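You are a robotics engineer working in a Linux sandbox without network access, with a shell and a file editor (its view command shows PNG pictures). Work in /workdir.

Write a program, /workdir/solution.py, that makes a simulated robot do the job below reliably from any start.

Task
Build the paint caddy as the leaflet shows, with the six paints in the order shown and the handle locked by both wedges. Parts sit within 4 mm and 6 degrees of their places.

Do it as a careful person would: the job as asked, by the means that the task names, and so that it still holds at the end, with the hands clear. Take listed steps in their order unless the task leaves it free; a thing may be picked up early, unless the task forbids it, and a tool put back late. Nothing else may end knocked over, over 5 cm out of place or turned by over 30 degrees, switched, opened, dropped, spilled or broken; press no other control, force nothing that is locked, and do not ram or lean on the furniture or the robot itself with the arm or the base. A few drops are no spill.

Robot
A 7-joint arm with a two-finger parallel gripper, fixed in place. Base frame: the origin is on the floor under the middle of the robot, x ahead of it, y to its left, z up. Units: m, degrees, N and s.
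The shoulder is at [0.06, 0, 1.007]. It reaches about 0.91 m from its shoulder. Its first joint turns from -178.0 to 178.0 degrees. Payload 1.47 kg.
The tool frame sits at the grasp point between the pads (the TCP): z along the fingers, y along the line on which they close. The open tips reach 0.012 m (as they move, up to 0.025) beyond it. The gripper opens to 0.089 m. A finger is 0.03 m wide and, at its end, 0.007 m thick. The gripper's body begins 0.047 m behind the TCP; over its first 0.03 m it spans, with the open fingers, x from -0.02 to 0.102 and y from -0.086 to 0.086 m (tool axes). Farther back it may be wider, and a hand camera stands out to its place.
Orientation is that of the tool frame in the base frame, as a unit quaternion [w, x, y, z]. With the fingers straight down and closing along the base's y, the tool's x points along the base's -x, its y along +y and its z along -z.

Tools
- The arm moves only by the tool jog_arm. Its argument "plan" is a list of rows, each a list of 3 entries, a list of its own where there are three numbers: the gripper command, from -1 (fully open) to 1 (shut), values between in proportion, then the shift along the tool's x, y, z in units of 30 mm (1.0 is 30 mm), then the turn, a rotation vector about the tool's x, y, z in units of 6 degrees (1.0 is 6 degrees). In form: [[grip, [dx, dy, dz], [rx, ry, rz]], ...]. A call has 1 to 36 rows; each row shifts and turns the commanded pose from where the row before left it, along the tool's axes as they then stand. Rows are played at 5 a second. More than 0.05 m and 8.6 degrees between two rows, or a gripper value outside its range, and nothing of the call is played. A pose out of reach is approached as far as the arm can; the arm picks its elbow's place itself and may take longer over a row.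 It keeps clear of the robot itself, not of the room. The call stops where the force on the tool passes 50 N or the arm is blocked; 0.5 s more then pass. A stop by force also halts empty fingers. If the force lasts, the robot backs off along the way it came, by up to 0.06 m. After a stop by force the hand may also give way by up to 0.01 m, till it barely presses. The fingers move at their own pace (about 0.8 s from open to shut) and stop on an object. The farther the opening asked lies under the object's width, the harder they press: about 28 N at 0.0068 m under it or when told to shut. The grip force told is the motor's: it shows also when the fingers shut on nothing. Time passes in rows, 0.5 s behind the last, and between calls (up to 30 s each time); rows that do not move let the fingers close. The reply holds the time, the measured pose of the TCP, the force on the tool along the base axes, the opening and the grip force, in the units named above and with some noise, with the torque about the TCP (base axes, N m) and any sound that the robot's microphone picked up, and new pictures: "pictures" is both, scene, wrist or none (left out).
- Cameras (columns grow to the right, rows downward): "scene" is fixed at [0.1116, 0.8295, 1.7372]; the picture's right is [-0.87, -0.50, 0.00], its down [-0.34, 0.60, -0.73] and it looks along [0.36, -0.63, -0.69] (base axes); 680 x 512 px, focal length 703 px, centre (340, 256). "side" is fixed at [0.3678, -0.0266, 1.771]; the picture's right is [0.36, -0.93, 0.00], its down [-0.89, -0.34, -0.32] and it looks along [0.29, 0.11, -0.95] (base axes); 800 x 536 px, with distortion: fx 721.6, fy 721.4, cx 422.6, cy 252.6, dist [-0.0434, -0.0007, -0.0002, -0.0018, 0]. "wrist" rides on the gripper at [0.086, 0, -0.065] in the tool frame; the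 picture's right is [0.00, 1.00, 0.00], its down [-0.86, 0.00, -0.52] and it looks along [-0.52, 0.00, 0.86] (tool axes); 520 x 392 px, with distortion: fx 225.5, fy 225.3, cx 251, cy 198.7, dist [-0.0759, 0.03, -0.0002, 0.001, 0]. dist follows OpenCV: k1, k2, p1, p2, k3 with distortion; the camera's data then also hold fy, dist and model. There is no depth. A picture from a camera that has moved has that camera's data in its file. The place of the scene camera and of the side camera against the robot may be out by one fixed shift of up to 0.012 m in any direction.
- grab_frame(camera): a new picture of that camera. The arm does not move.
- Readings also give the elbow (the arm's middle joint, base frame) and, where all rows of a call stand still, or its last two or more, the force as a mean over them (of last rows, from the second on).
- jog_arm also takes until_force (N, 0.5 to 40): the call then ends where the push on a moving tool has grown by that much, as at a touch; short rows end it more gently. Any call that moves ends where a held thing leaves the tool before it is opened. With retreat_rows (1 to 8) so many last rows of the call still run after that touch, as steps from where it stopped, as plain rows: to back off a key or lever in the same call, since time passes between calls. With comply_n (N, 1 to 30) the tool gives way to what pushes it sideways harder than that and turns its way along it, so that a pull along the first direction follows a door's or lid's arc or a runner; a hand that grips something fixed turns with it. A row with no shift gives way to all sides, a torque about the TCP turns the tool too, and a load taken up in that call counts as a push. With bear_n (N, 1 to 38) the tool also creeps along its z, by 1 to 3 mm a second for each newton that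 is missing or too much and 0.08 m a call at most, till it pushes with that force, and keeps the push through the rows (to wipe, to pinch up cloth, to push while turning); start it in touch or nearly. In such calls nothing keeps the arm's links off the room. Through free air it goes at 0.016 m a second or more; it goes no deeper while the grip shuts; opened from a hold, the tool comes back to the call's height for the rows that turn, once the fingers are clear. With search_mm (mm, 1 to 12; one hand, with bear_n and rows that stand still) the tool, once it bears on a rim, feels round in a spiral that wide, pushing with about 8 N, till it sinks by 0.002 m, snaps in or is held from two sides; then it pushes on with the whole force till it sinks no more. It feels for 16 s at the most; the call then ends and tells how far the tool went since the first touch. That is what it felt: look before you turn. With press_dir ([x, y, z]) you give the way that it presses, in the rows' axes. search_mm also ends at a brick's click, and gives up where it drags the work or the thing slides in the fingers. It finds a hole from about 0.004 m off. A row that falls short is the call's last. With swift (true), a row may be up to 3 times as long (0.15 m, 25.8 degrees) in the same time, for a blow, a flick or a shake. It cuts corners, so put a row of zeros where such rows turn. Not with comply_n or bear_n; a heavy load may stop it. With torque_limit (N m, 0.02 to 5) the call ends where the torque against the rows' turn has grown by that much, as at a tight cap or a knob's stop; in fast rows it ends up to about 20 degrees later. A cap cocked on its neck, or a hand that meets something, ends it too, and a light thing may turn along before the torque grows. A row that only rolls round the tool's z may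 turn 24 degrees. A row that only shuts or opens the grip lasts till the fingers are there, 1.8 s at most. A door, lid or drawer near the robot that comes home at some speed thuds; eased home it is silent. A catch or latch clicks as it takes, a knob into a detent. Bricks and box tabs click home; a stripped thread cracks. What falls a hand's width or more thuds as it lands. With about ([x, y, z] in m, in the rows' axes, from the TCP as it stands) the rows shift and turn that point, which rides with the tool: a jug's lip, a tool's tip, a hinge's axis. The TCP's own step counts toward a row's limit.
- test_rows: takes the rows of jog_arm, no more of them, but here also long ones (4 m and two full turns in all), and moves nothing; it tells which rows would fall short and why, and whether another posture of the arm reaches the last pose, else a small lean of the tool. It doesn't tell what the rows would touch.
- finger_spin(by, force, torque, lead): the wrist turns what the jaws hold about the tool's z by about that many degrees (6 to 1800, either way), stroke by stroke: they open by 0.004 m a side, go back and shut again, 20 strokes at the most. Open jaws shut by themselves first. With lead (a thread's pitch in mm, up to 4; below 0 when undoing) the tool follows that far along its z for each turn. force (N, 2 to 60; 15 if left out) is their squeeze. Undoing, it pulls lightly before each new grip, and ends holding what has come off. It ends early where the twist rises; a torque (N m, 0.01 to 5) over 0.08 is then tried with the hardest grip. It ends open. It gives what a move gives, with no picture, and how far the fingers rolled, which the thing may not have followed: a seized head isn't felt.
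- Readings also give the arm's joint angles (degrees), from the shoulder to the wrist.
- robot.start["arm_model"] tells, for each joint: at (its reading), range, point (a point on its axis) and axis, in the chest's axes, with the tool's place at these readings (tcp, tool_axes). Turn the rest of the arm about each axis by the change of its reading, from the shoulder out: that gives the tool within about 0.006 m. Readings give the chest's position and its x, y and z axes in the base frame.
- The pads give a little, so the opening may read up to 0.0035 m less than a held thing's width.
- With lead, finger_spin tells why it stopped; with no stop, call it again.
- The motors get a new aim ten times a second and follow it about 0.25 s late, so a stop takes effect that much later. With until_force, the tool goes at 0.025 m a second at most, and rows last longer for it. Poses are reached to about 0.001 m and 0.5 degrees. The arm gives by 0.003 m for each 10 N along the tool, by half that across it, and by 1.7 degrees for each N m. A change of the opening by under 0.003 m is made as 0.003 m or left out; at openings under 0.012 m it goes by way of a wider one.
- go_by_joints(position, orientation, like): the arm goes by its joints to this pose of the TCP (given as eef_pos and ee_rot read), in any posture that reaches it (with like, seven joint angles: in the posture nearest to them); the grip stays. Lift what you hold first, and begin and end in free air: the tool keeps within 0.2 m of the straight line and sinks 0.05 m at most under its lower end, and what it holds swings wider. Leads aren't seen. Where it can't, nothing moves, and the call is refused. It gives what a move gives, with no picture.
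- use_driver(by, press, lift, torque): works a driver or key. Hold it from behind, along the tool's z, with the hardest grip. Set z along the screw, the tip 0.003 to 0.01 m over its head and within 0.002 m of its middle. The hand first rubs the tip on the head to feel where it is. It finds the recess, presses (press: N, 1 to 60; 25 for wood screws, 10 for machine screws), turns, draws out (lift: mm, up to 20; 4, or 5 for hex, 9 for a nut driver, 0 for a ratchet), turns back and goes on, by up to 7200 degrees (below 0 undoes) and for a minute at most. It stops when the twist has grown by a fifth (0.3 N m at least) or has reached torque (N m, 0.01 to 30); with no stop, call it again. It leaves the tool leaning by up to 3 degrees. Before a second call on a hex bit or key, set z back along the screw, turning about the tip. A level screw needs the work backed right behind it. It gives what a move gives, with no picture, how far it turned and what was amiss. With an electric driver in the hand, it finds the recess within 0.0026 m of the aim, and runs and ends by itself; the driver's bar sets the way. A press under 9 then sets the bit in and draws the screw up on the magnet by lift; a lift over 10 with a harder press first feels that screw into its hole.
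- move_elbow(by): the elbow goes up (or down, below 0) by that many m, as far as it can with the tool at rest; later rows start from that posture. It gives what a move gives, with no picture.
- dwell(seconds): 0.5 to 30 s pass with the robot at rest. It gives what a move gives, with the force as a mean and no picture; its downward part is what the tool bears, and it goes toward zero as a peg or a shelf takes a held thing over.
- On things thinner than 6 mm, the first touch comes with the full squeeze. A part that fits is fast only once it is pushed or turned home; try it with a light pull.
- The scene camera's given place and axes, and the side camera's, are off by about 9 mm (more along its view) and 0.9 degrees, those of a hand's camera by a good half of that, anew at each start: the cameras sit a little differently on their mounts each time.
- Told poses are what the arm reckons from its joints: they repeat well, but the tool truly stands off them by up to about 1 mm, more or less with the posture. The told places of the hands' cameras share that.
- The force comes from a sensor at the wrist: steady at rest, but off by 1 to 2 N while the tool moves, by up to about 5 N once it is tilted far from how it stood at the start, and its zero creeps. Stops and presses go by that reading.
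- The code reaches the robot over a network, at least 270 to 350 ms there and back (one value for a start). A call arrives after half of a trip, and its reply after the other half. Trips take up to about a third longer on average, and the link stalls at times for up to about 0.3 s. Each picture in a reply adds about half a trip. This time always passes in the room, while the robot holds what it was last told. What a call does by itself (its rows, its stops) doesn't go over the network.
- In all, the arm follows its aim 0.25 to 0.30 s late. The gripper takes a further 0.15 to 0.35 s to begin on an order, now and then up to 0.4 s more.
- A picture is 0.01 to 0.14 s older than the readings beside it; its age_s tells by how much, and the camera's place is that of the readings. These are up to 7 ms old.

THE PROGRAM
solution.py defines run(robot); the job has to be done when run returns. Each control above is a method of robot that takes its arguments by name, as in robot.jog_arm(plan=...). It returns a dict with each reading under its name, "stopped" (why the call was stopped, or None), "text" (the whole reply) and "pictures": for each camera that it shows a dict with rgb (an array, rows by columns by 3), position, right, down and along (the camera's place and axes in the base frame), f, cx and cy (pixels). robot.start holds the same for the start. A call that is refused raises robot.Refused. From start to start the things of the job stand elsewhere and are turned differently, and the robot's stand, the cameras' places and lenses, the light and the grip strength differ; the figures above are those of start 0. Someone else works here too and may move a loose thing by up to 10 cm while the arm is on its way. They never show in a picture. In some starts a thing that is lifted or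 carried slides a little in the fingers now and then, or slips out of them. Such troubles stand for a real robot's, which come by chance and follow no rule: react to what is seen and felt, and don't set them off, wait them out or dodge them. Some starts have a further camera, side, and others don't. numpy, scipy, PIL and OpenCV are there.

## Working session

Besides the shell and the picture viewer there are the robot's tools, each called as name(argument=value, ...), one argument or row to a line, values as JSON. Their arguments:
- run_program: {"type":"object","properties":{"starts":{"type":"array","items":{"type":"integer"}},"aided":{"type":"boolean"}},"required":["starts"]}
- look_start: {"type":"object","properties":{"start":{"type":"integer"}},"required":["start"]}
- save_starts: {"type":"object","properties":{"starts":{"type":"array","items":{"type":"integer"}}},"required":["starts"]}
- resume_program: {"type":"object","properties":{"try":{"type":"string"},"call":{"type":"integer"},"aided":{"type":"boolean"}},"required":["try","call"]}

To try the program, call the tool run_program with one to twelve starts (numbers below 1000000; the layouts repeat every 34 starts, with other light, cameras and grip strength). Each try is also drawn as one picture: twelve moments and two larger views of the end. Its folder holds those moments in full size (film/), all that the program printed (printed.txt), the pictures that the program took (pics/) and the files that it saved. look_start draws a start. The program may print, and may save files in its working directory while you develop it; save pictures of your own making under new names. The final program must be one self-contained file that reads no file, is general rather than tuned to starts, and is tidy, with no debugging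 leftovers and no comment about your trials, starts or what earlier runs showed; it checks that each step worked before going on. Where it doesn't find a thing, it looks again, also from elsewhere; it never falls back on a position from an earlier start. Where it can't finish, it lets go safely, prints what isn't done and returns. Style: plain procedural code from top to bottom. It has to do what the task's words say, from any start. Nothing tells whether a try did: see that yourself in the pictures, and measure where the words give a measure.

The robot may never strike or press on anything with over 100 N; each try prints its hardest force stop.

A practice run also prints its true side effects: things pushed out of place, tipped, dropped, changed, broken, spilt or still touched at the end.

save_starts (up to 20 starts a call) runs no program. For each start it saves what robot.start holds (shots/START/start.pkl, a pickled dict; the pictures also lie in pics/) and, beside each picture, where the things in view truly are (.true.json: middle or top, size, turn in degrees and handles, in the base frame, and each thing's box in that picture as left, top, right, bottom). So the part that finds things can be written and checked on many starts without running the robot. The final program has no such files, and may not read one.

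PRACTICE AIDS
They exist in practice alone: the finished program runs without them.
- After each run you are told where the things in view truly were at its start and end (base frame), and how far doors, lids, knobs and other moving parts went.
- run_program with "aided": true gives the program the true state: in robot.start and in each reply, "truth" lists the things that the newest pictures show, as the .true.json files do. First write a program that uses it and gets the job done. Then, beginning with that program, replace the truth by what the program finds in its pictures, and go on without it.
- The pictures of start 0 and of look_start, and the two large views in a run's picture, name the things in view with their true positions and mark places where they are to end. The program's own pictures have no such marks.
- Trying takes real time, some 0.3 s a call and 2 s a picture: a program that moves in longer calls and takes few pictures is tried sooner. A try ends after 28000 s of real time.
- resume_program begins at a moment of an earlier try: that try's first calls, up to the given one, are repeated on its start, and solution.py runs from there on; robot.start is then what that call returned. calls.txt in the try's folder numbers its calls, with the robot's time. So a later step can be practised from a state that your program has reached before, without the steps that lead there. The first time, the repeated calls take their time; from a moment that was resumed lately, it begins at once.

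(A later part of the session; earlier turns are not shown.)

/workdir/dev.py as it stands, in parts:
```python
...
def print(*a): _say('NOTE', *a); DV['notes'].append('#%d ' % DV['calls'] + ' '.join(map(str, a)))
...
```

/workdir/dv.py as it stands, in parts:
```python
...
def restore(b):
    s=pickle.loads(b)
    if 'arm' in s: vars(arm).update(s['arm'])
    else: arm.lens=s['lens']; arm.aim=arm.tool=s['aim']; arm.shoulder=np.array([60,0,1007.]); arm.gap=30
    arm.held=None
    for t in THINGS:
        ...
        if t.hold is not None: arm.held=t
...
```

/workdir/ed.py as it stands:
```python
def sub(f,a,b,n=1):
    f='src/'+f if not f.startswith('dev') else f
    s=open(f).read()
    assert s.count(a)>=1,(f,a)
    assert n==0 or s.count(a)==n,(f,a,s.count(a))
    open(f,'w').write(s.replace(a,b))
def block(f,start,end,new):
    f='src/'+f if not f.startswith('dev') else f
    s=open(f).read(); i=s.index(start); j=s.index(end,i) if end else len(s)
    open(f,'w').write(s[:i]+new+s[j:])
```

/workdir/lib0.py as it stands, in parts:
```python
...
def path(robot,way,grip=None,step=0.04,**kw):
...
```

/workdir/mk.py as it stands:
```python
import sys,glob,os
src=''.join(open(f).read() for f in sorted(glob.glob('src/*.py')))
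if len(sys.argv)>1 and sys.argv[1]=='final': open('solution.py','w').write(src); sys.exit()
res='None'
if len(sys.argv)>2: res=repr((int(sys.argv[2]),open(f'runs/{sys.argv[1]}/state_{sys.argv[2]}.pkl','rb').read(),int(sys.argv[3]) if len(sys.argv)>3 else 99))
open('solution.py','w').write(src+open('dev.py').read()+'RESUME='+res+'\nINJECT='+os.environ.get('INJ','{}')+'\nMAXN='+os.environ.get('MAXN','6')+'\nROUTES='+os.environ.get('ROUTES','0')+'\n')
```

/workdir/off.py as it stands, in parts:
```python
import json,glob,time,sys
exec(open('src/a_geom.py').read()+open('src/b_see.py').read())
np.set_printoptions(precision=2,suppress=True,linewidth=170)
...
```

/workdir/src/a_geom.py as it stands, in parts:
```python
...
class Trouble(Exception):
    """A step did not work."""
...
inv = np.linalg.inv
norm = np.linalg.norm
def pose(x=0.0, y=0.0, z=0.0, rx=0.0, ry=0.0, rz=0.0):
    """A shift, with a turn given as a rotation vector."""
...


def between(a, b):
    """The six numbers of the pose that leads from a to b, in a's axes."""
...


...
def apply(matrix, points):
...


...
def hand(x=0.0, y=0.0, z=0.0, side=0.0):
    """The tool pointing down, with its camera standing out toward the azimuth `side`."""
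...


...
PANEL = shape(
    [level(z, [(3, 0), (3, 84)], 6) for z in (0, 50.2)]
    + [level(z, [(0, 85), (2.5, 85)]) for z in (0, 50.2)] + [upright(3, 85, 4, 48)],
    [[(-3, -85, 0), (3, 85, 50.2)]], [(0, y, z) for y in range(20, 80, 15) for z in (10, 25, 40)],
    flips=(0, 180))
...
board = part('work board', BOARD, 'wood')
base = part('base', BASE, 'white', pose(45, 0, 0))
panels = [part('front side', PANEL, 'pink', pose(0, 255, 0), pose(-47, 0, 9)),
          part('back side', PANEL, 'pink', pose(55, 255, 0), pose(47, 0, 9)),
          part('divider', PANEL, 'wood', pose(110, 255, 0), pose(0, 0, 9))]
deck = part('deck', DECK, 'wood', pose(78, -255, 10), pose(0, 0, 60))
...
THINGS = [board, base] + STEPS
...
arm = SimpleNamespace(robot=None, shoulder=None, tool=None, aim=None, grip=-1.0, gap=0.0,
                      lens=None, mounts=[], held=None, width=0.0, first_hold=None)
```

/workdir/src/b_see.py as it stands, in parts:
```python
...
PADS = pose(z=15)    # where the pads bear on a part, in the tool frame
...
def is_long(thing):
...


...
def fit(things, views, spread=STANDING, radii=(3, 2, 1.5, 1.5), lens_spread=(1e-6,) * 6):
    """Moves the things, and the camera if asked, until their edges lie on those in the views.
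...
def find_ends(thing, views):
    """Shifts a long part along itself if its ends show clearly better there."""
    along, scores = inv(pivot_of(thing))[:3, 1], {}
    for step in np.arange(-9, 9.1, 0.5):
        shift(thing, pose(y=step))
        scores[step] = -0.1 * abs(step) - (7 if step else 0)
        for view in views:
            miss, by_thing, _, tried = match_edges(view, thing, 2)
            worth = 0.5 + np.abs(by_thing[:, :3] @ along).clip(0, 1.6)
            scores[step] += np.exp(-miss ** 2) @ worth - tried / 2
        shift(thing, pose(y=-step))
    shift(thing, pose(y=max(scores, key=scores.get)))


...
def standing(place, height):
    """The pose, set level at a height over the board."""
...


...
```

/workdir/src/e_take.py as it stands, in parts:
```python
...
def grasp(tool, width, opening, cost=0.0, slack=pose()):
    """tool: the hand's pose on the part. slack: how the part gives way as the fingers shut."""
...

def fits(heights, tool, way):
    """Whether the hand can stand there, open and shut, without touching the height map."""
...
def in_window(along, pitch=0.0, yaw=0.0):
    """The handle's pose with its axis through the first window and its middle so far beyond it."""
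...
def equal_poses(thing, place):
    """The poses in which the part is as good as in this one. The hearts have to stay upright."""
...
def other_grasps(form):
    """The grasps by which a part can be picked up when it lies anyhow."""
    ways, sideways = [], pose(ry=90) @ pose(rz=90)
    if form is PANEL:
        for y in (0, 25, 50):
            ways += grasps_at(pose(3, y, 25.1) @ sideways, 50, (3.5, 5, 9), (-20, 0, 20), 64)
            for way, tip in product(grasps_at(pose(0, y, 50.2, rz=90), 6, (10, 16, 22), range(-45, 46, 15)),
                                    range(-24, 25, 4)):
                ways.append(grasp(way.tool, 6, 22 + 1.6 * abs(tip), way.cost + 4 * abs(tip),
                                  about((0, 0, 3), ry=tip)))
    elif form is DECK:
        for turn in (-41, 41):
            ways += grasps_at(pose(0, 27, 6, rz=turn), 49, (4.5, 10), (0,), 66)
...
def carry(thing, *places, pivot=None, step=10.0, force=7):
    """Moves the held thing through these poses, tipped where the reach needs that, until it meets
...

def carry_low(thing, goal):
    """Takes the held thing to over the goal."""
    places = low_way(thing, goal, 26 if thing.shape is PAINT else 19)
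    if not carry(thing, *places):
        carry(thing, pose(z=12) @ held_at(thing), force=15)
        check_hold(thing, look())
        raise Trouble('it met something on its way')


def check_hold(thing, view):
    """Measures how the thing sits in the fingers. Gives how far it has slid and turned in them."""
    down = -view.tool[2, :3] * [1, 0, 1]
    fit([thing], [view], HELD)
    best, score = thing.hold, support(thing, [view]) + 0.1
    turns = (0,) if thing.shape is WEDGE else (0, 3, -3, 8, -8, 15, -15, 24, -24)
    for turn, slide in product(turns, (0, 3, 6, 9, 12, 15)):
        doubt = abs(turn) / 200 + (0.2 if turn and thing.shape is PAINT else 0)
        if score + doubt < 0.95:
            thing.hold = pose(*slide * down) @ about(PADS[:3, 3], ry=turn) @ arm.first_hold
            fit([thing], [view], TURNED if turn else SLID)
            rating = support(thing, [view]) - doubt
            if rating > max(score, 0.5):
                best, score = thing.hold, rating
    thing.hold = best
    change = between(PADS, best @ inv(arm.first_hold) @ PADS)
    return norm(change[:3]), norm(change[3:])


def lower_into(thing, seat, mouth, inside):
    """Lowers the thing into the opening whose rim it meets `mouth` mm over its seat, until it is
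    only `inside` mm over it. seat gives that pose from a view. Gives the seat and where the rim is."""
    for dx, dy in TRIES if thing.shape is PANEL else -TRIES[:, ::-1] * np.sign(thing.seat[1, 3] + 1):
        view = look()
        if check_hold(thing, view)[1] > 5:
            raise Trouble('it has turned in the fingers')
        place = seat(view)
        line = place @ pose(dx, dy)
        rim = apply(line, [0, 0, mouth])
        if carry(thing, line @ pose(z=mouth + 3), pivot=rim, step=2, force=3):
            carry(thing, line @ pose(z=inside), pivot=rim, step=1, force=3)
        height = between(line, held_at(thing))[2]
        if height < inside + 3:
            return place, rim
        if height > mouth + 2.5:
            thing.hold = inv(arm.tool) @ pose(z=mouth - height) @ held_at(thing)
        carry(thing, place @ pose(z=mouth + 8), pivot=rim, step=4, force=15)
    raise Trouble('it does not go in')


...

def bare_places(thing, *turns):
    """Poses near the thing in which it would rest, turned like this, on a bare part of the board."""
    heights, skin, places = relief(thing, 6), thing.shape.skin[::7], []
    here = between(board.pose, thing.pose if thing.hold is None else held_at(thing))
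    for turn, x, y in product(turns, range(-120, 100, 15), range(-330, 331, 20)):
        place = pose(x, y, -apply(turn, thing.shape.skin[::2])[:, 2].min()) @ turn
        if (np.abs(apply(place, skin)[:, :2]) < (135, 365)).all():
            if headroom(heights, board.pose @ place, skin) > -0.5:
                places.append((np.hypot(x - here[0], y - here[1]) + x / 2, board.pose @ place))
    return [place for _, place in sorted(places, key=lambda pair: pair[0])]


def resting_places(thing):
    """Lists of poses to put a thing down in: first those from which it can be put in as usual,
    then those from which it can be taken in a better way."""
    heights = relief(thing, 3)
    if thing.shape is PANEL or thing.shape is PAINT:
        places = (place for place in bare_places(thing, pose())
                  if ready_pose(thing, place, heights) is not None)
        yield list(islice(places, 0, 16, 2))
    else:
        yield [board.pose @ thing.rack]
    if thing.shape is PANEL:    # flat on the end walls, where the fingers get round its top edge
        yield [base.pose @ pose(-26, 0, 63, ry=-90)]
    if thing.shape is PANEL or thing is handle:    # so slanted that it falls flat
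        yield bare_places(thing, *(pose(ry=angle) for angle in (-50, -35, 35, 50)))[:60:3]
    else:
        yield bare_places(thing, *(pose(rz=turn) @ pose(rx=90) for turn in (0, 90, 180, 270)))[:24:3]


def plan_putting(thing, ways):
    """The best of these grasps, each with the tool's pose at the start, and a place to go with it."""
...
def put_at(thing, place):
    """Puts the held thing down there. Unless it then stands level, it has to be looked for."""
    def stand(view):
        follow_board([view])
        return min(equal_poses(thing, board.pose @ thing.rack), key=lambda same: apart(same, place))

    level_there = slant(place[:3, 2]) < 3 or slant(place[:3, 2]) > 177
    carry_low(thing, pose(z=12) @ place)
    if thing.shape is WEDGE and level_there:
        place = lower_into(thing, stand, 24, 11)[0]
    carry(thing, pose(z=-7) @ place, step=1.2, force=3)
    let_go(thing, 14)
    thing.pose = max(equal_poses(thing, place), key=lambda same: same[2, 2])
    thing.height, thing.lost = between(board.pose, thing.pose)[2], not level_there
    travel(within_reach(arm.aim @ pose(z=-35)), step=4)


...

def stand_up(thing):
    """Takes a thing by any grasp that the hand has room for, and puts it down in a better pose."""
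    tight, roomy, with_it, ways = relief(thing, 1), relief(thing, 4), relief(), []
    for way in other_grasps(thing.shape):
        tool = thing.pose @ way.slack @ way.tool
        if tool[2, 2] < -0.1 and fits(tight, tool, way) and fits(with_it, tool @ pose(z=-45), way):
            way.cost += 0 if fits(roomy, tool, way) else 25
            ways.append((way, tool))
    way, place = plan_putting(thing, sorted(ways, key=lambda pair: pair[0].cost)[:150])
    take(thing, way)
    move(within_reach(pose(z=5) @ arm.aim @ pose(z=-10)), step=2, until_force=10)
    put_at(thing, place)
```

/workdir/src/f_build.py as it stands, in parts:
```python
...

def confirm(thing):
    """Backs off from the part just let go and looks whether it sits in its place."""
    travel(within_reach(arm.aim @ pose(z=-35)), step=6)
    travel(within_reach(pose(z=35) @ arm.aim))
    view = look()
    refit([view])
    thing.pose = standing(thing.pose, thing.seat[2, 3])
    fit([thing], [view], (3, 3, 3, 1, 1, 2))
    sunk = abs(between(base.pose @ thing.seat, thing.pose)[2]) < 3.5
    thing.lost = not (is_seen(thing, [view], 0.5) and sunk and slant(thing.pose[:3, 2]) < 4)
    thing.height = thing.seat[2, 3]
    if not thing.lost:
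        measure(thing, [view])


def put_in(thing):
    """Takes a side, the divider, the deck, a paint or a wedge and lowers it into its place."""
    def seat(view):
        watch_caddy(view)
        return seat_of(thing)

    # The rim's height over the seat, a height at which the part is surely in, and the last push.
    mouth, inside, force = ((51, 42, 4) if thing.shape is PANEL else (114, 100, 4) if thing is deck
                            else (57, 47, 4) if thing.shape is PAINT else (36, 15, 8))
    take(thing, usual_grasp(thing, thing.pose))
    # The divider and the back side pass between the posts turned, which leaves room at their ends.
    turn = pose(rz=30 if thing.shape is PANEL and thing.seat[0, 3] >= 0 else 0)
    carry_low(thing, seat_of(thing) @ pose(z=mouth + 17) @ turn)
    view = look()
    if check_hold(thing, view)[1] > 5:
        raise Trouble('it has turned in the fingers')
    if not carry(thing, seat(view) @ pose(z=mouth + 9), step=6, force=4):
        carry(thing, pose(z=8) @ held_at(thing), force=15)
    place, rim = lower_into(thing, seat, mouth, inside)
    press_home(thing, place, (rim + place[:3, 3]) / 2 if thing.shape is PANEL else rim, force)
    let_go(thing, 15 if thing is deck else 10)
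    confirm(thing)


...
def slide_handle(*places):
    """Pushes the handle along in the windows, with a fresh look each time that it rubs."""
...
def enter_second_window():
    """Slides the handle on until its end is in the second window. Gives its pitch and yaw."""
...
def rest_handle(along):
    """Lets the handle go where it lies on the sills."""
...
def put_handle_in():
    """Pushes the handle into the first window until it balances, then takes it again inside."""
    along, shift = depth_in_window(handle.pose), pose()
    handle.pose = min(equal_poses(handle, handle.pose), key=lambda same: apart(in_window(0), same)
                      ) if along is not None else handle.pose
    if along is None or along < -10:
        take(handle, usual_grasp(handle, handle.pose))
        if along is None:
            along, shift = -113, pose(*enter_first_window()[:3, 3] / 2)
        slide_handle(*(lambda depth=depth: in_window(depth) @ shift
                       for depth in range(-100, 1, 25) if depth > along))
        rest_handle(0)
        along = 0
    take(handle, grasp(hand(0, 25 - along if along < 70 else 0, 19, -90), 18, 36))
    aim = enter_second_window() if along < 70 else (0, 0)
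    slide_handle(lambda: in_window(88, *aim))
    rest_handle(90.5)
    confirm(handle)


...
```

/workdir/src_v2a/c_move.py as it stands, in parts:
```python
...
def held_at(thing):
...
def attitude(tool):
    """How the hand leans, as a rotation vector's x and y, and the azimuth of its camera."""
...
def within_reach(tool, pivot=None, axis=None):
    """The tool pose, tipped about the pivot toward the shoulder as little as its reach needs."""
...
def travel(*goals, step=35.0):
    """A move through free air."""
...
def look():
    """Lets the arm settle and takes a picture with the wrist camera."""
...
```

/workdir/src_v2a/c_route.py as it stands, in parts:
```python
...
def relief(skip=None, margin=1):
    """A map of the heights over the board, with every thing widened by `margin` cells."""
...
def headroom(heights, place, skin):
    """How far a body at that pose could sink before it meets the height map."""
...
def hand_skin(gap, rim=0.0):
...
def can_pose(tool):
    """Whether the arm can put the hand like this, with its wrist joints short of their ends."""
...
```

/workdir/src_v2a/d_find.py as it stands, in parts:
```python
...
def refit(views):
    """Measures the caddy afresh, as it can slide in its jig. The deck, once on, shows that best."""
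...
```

```bash
cd /workdir && cat > e1.py <<'E'
from ed import *
sub('b_see.py',"np.arange(-9, 9.1, 0.5)","np.arange(-12, 12.1, 0.5)")
sub('e_take.py',"""    thing.hold = best
    change = between(PADS, best @ inv(arm.first_hold) @ PADS)
""","""    thing.hold = best
    if is_long(thing) and norm((best - arm.first_hold)[:3, 3]) > 3:
        find_ends(thing, [view])
    change = between(PADS, thing.hold @ inv(arm.first_hold) @ PADS)
""")
sub('e_take.py',"""def carry_low(thing, goal):""",'''def lift(thing, height):
    """Draws the held thing straight up."""
    carry(thing, pose(z=height) @ held_at(thing), step=4, force=15)


def carry_low(thing, goal):''')
sub('e_take.py',"""        carry(thing, pose(z=12) @ held_at(thing), force=15)
        check_hold""","""        lift(thing, 12)
        check_hold""")
block('e_take.py',"        if carry(thing, line @ pose(z=mouth + 3)","def bare_places",'''        over = line @ pose(z=max(between(line, held_at(thing))[2], mouth + 4))
        if carry(thing, over, line @ pose(z=mouth + 3), pivot=rim, step=2, force=3):
            carry(thing, line @ pose(z=inside), pivot=rim, step=1, force=3)
        height = between(line, held_at(thing))[2]
        if height < inside + 3:
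            return place, rim
        lift(thing, max(mouth + 8 - height, 6))
        if height > mouth + 9:
            break
    raise Trouble('it does not go in')


def press_home(thing, place, pivot, force):
    """Lowers the thing until it bears."""
    for _ in range(3):
        if carry(thing, place @ pose(z=4), pivot=pivot, step=3, force=force + 4):
            carry(thing, place @ pose(z=-8), pivot=pivot, step=1, force=force)
        if between(place, held_at(thing))[2] < 9:
            return
    raise Trouble('it does not go home')


''')
sub('e_take.py',"""    carry(thing, pose(z=-7) @ place, step=1.2, force=3)
""","""    carry(thing, pose(z=-12) @ place, step=1.2, force=3)
""")
sub('e_take.py',"for y in (0, 25, 50):","for y in (0, 25, 50, 70):")
sub('f_build.py',"""def confirm(thing):
    \"\"\"Backs off from the part just let go and looks whether it sits in its place.\"\"\"
    travel(within_reach(arm.aim @ pose(z=-35)), step=6)
    travel(within_reach(pose(z=35) @ arm.aim))
    view = look()
    refit([view])
    thing.pose = standing(thing.pose, thing.seat[2, 3])
    fit([thing], [view], (3, 3, 3, 1, 1, 2))
""","""def confirm(thing, aside=0.0):
    \"\"\"Backs off from the part just let go and looks whether it sits in its place.\"\"\"
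    travel(within_reach(arm.aim @ pose(z=-35)), step=6)
    travel(within_reach(pose(z=35) @ arm.aim @ pose(x=aside)))
    view = look()
    if thing is not deck:    # which hides the base
        refit([view])
    thing.pose = standing(thing.pose, thing.seat[2, 3])
    fit([thing], [view], (3, 0.5 if is_long(thing) else 3, 3, 1, 1, 2))
""")
sub('f_build.py',"""    if not carry(thing, seat(view) @ pose(z=mouth + 9), step=6, force=4):
        carry(thing, pose(z=8) @ held_at(thing), force=15)
""","""    place = seat(view)
    turned, straight = (place @ pose(z=mouth + 13) @ angle for angle in (turn, pose()))
    if not carry(thing, turned, straight, step=6, force=3):
        carry(thing, turned, step=6, force=15)
        raise Trouble('it met something over its place')
""")
sub('f_build.py',"""    take(handle, grasp(hand(0, 25 - along if along < 70 else 0, 19, -90), 18, 36))
    aim = enter_second_window() if along < 70 else (0, 0)
    slide_handle(lambda: in_window(88, *aim))
    rest_handle(90.5)
    confirm(handle)
""","""    ahead = 25 - along if along < 70 else 0
    take(handle, grasp(hand(0, ahead, 19, -90), 18, 36))
    aim = enter_second_window() if along < 70 else (0, 0)
    slide_handle(lambda: in_window(88, *aim))
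    rest_handle(90.5)
    confirm(handle, ahead + 15)    # from where an end shows
""")
sub('e_take.py',"""    way, place = plan_putting(thing, sorted(ways, key=lambda pair: pair[0].cost)[:150])
    take(thing, way)
""","""    thing.lost = True    # without a plan, it has to be looked at again
    way, place = plan_putting(thing, sorted(ways, key=lambda pair: pair[0].cost)[:150])
    thing.lost = False
    take(thing, way)
""")
E
PYTHONPATH=. python e1.py; cat > t10.py <<'E'
from dv import *
import sys
# t10 run call name : plan the stand-up from a saved state
restore(open(f'runs/{sys.argv[1]}/state_{sys.argv[2]}.pkl','rb').read())
t=[t for t in THINGS if t.name.startswith(sys.argv[3])][0]
class Done(Exception): pass
def take(thing,w): print('TAKE',between(np.eye(4),w.tool),w.width,w.opening,attitude(thing.pose@w.slack@w.tool))
def move(*a,**k): pass
def put_at(t,p): print('PUT',between(base.pose,p))
t0=time.time()
exec(open('src/e_take.py').read()[open('src/e_take.py').read().index('def stand_up'):])
stand_up(t); print(time.time()-t0)
E
python t10.py 022_start16 46 front
```

```text
Traceback (most recent call last):
  File "/workdir/t10.py", line 12, in <module>
    stand_up(t); print(time.time()-t0)
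    ~~~~~~~~^^^
  File "<string>", line 10, in stand_up
  File "<string>", line 1346, in plan_putting
dv.Trouble: there is no way to stand it up
```

```bash
cd /workdir && cat > e1.py <<'E'
from ed import *
sub('e_take.py',"""def bare_places(thing, *turns):""","""def bare_places(thing, *turns, margin=6):""")
sub('e_take.py',"relief(thing, 6), thing","relief(thing, margin), thing")
sub('e_take.py',"""        yield [base.pose @ pose(-26, 0, 63, ry=-90)]
""","""        yield [base.pose @ pose(-26, 0, 63, ry=-90)]
        flat = [pose(rz=turn) @ pose(ry=side) for turn in (0, 90) for side in (-90, 90)]
        yield bare_places(thing, *flat, margin=11)[:40:2]
""")
E
PYTHONPATH=. python e1.py; python t10.py 022_start16 46 front
```

```text
Traceback (most recent call last):
  File "/workdir/t10.py", line 12, in <module>
    stand_up(t); print(time.time()-t0)
    ~~~~~~~~^^^
  File "<string>", line 10, in stand_up
  File "<string>", line 1348, in plan_putting
dv.Trouble: there is no way to stand it up
```

```bash
cd /workdir && cat > /tmp/q.py <<'E'
import sys; sys.path.insert(0,'/workdir')
from dv import *
restore(open('runs/022_start16/state_46.pkl','rb').read())
thing=panels[0]
tight,with_it=relief(thing,1),relief()
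for way in other_grasps(PANEL):
    tool=thing.pose@way.slack@way.tool
    if tool[2,2]<-.8 and way.width>20 and way.cost<60:
        print(between(np.eye(4),way.tool)[:3],attitude(tool),can_pose(tool),[round(headroom(tight,tool,hand_skin(g)),1) for g in (64,50)],fits(with_it,tool@pose(z=-45),way))
print([len(p) for p in resting_places(thing)])
E
python /tmp/q.py | awk '/^\[ *-?[0-9.]+ +-?[67][0-9]\./ || /^\[[0-9]+,/'
```

```text
[-25.83 -69.42  25.1 ] [20.12 -1.25 90.48] True [np.float64(-50.4), np.float64(-44.5)] False
[-25.83  69.42  25.1 ] [-19.88  -1.41 -90.01] True [np.float64(5.4), np.float64(3.0)] True
[-25.83 -69.42  25.1 ] [ 20.12  -1.25 -89.52] True [np.float64(-50.4), np.float64(-44.5)] False
[-25.83  69.42  25.1 ] [-19.88  -1.41  89.99] True [np.float64(5.4), np.float64(3.0)] True
[-21.88 -70.    25.1 ] [ 0.12 -1.39 90.24] True [np.float64(-50.3), np.float64(-43.9)] False
[-21.88  70.    25.1 ] [  0.12  -1.39 -89.76] True [np.float64(5.5), np.float64(3.0)] True
[-21.88 -70.    25.1 ] [  0.12  -1.39 -89.76] True [np.float64(-50.3), np.float64(-43.9)] False
[-21.88  70.    25.1 ] [ 0.12 -1.39 90.24] True [np.float64(5.5), np.float64(3.0)] True
[-25.83 -70.58  25.1 ] [-19.88  -1.41  89.99] True [np.float64(-43.8), np.float64(-37.8)] True
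[-25.83  70.58  25.1 ] [ 20.12  -1.25 -89.52] True [np.float64(5.3), np.float64(3.0)] True
[-25.83 -70.58  25.1 ] [-19.88  -1.41 -90.01] True [np.float64(-43.8), np.float64(-37.8)] True
[-25.83  70.58  25.1 ] [20.12 -1.25 90.48] True [np.float64(5.3), np.float64(3.0)] True
[-24.33 -69.42  25.1 ] [20.12 -1.25 90.48] True [np.float64(-51.9), np.float64(-46.0)] False
[-24.33  69.42  25.1 ] [-19.88  -1.41 -90.01] True [np.float64(3.9), np.float64(1.5)] True
[-24.33 -69.42  25.1 ] [ 20.12  -1.25 -89.52] True [np.float64(-51.9), np.float64(-46.0)] False
[-24.33  69.42  25.1 ] [-19.88  -1.41  89.99] True [np.float64(3.9), np.float64(1.5)] True
[-20.38 -70.    25.1 ] [ 0.12 -1.39 90.24] True [np.float64(-51.8), np.float64(-45.4)] False
[-20.38  70.    25.1 ] [  0.12  -1.39 -89.76] True [np.float64(4.0), np.float64(1.5)] True
[-20.38 -70.    25.1 ] [  0.12  -1.39 -89.76] True [np.float64(-51.8), np.float64(-45.4)] False
[-20.38  70.    25.1 ] [ 0.12 -1.39 90.24] True [np.float64(4.0), np.float64(1.5)] True
[-24.33 -70.58  25.1 ] [-19.88  -1.41  89.99] True [np.float64(-45.3), np.float64(-39.3)] True
[-24.33  70.58  25.1 ] [ 20.12  -1.25 -89.52] True [np.float64(3.8), np.float64(1.5)] True
[-24.33 -70.58  25.1 ] [-19.88  -1.41 -90.01] True [np.float64(-45.3), np.float64(-39.3)] True
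[-24.33  70.58  25.1 ] [20.12 -1.25 90.48] True [np.float64(3.8), np.float64(1.5)] True
[-20.33 -69.42  25.1 ] [20.12 -1.25 90.48] True [np.float64(-55.9), np.float64(-50.0)] False
[-20.33  69.42  25.1 ] [-19.88  -1.41 -90.01] True [np.float64(-0.1), np.float64(-2.5)] True
[-20.33 -69.42  25.1 ] [ 20.12  -1.25 -89.52] True [np.float64(-55.9), np.float64(-50.0)] False
[-20.33  69.42  25.1 ] [-19.88  -1.41  89.99] True [np.float64(-0.1), np.float64(-2.5)] True
[-16.38 -70.    25.1 ] [ 0.12 -1.39 90.24] True [np.float64(-55.8), np.float64(-49.4)] False
[-16.38  70.    25.1 ] [  0.12  -1.39 -89.76] True [np.float64(-0.0), np.float64(-2.5)] True
[-16.38 -70.    25.1 ] [  0.12  -1.39 -89.76] True [np.float64(-55.8), np.float64(-49.4)] False
[-16.38  70.    25.1 ] [ 0.12 -1.39 90.24] True [np.float64(-0.0), np.float64(-2.5)] True
[-20.33 -70.58  25.1 ] [-19.88  -1.41  89.99] True [np.float64(-49.3), np.float64(-43.3)] True
[-20.33  70.58  25.1 ] [ 20.12  -1.25 -89.52] True [np.float64(-0.2), np.float64(-2.5)] True
[-20.33 -70.58  25.1 ] [-19.88  -1.41 -90.01] True [np.float64(-49.3), np.float64(-43.3)] True
[-20.33  70.58  25.1 ] [20.12 -1.25 90.48] True [np.float64(-0.2), np.float64(-2.5)] True
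[8, 1, 0, 20]
```

```bash
cd /workdir && cat > e1.py <<'E'
from ed import *
sub('e_take.py',"""def bare_places(thing, *turns, margin=6):""","""def bare_places(thing, *turns):""")
sub('e_take.py',"relief(thing, margin), thing","relief(thing, 6), thing")
sub('e_take.py',"""        flat = [pose(rz=turn) @ pose(ry=side) for turn in (0, 90) for side in (-90, 90)]
        yield bare_places(thing, *flat, margin=11)[:40:2]
""","")
sub('e_take.py',"for y in (0, 25, 50, 70):","for y in (0, 25, 50, 64):")
E
PYTHONPATH=. python e1.py; python t10.py 022_start16 46 front; INJ="{'side':(0.5,0.03,0.97),'divider':(0.5,0.03,0.97),'deck':(0.5,0.03,0.97),'paint':(0.3,0.03,0.97),'handle':(0.6,0.03,0.97),'wedge':(0.5,0.03,0.97)}" MAXN=22 python mk.py
```

```text
Traceback (most recent call last):
  File "/workdir/t10.py", line 12, in <module>
    stand_up(t); print(time.time()-t0)
    ~~~~~~~~^^^
  File "<string>", line 10, in stand_up
  File "<string>", line 1346, in plan_putting
dv.Trouble: there is no way to stand it up
```

```bash
cd /workdir && cat > /tmp/q.py <<'E'
import sys; sys.path.insert(0,'/workdir')
from dv import *
restore(open('runs/022_start16/state_46.pkl','rb').read())
thing=panels[0]
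tight,with_it=relief(thing,1),relief()
shelf=base.pose @ pose(-26, 0, 63, ry=-90)
for way in other_grasps(PANEL):
    tool=thing.pose@way.slack@way.tool
    if tool[2,2]<-.1 and fits(tight,tool,way) and fits(with_it,tool@pose(z=-45),way):
        for same in equal_poses(thing,shelf):
            end=same@way.tool
            if end[2,2]<-.1: print(between(np.eye(4),way.tool)[:3],attitude(end),_ if 0 else '',between(base.pose,end)[:3],can_pose(end),[round(float(headroom(tight,end,hand_skin(g))),1) for g in (64,50)])
E
python /tmp/q.py
```

```text
[-25.83  63.42  25.1 ] [-20.     0.04 -90.09]  [-51.1  -63.42  88.83] True [-98.4, -100.9]
[-25.83  63.42  25.1 ] [-20.     0.04  89.91]  [-51.1  -63.42  88.83] True [-98.4, -100.9]
[-21.88  64.    25.1 ] [  0.     0.01 -90.09]  [-51.1  -64.    84.88] True [-42.1, -42.1]
[-21.88  64.    25.1 ] [ 0.    0.01 89.91]  [-51.1  -64.    84.88] True [-42.1, -42.1]
[-25.83  64.58  25.1 ] [ 20.    -0.03 -90.1 ]  [-51.1  -64.58  88.83] True [-76.9, -76.0]
[-25.83  64.58  25.1 ] [20.   -0.03 89.9 ]  [-51.1  -64.58  88.83] True [-76.9, -76.0]
[-24.33  63.42  25.1 ] [-20.     0.04 -90.09]  [-51.1  -63.42  87.33] True [-99.9, -102.4]
[-24.33  63.42  25.1 ] [-20.     0.04  89.91]  [-51.1  -63.42  87.33] True [-99.9, -102.4]
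[-20.38  64.    25.1 ] [  0.     0.01 -90.09]  [-51.1  -64.    83.38] True [-43.6, -43.6]
[-20.38  64.    25.1 ] [ 0.    0.01 89.91]  [-51.1  -64.    83.38] True [-43.6, -43.6]
[-24.33  64.58  25.1 ] [ 20.    -0.03 -90.1 ]  [-51.1  -64.58  87.33] True [-78.4, -77.5]
[-24.33  64.58  25.1 ] [20.   -0.03 89.9 ]  [-51.1  -64.58  87.33] True [-78.4, -77.5]
```

```bash
cd /workdir && cat > e1.py <<'E'
from ed import *
sub('e_take.py',"""def bare_places(thing, *turns):""","""def bare_places(thing, *turns, margin=6):""")
sub('e_take.py',"relief(thing, 6), thing","relief(thing, margin), thing")
sub('e_take.py',"product(turns, range(-120, 100, 15), range(-330, 331, 20))","product(turns, range(-120, 100, 15), range(-336, 337, 14))")
sub('e_take.py',"""        yield [base.pose @ pose(-26, 0, 63, ry=-90)]
""","""        yield [base.pose @ pose(-26, 0, 63, ry=-90)]
        middle = grasp(pose(3, 0, 25.1, ry=-90) @ pose(rx=180) @ hand(z=-17, side=90), 50, 64)
        flat = bare_places(thing, *(pose(rz=turn) @ pose(ry=-90) for turn in (0, 90, 180, 270)), margin=2)
        yield [place for place in flat if fits(heights, place @ middle.tool, middle)][:24]
""")
sub('e_take.py',"""pose(3, 0, 25.1, ry=-90) @ pose(rx=180) @ hand(z=-17, side=90)""","""pose(3, 0, 25.1, ry=90) @ hand(z=18, side=90)""")
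sub('e_take.py',"for y in (0, 25, 50, 64):","for y in (0, 25, 50, 68):")
E
PYTHONPATH=. python e1.py; python t10.py 022_start16 46 front
```

```text
Traceback (most recent call last):
  File "/workdir/t10.py", line 12, in <module>
    stand_up(t); print(time.time()-t0)
    ~~~~~~~~^^^
  File "<string>", line 10, in stand_up
  File "<string>", line 1349, in plan_putting
dv.Trouble: there is no way to stand it up
```

```bash
cd /workdir && cat > /tmp/q.py <<'E'
import sys; sys.path.insert(0,'/workdir')
from dv import *
restore(open('runs/022_start16/state_46.pkl','rb').read())
thing=panels[0]
t0=time.time()
flat = bare_places(thing, *(pose(rz=turn) @ pose(ry=-90) for turn in (0, 90, 180, 270)), margin=2)
print(len(flat),time.time()-t0)
for p in flat[:40]: print(apply(inv(board.pose)@p,PANEL.middle),between(board.pose,p)[3:])
print([len(p) for p in resting_places(thing)])
h=relief(thing,2); cv2.imwrite('pics/a.png',cv2.resize(np.clip((h[280:520,130:670]+9)*5,0,255).astype(np.uint8)[::-1,::-1],None,fx=2,fy=2))
E
python /tmp/q.py
```

```text
15 0.2619779109954834
[-40.1 238.    3. ] [  0. -90.  -0.]
[-40.1 224.    3. ] [  0. -90.  -0.]
[-40.1 252.    3. ] [  0. -90.  -0.]
[-40.1 210.    3. ] [  0. -90.  -0.]
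[-40.1 266.    3. ] [  0. -90.  -0.]
[-40.1 196.    3. ] [  0. -90.  -0.]
[-45.  156.9   3. ] [ 69.28 -69.28  69.28]
[-40.1 182.    3. ] [  0. -90.  -0.]
[-45.  142.9   3. ] [ 69.28 -69.28  69.28]
[-40.1 168.    3. ] [  0. -90.  -0.]
[-40.1 154.    3. ] [  0. -90.  -0.]
[-45.  151.1   3. ] [-69.28 -69.28 -69.28]
[ 15.  137.1   3. ] [-69.28 -69.28 -69.28]
[ 30.  137.1   3. ] [-69.28 -69.28 -69.28]
[ 45.  137.1   3. ] [-69.28 -69.28 -69.28]
[8, 1, 5, 20]
```

View /workdir/pics/a.png

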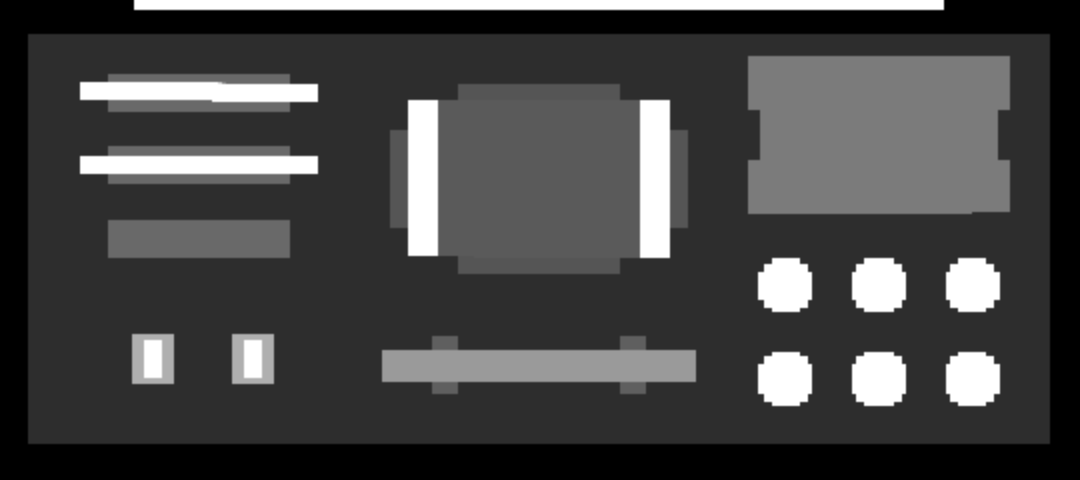

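```bash
cd /workdir && cat > e1.py <<'E'
from ed import *
sub('e_take.py',"""def bare_places(thing, *turns, margin=6):""","""def bare_places(thing, *turns):""")
sub('e_take.py',"relief(thing, margin), thing","relief(thing, 6), thing")
block('e_take.py',"        middle = grasp(pose(3","    if thing.shape is PANEL or thing is handle:","""        yield [deck.pose @ pose(z=9, rz=turn) @ pose(ry=-90) for turn in (0, 180)]    # more room
""")
E
PYTHONPATH=. python e1.py; python t10.py 022_start16 46 front;  INJ="{'side':(0.5,0.03,0.97),'divider':(0.5,0.03,0.97),'deck':(0.5,0.03,0.97),'paint':(0.3,0.03,0.97),'handle':(0.6,0.03,0.97),'wedge':(0.5,0.03,0.97)}" MAXN=22 python mk.py
```

```text
TAKE [-20.38  68.    25.1   69.28  69.28  69.28] 50 64 [  0.12  -1.39 -89.76]
PUT [  33.16 -255.02   18.55   -0.05   89.99    0.04]
0.9893233776092529
```

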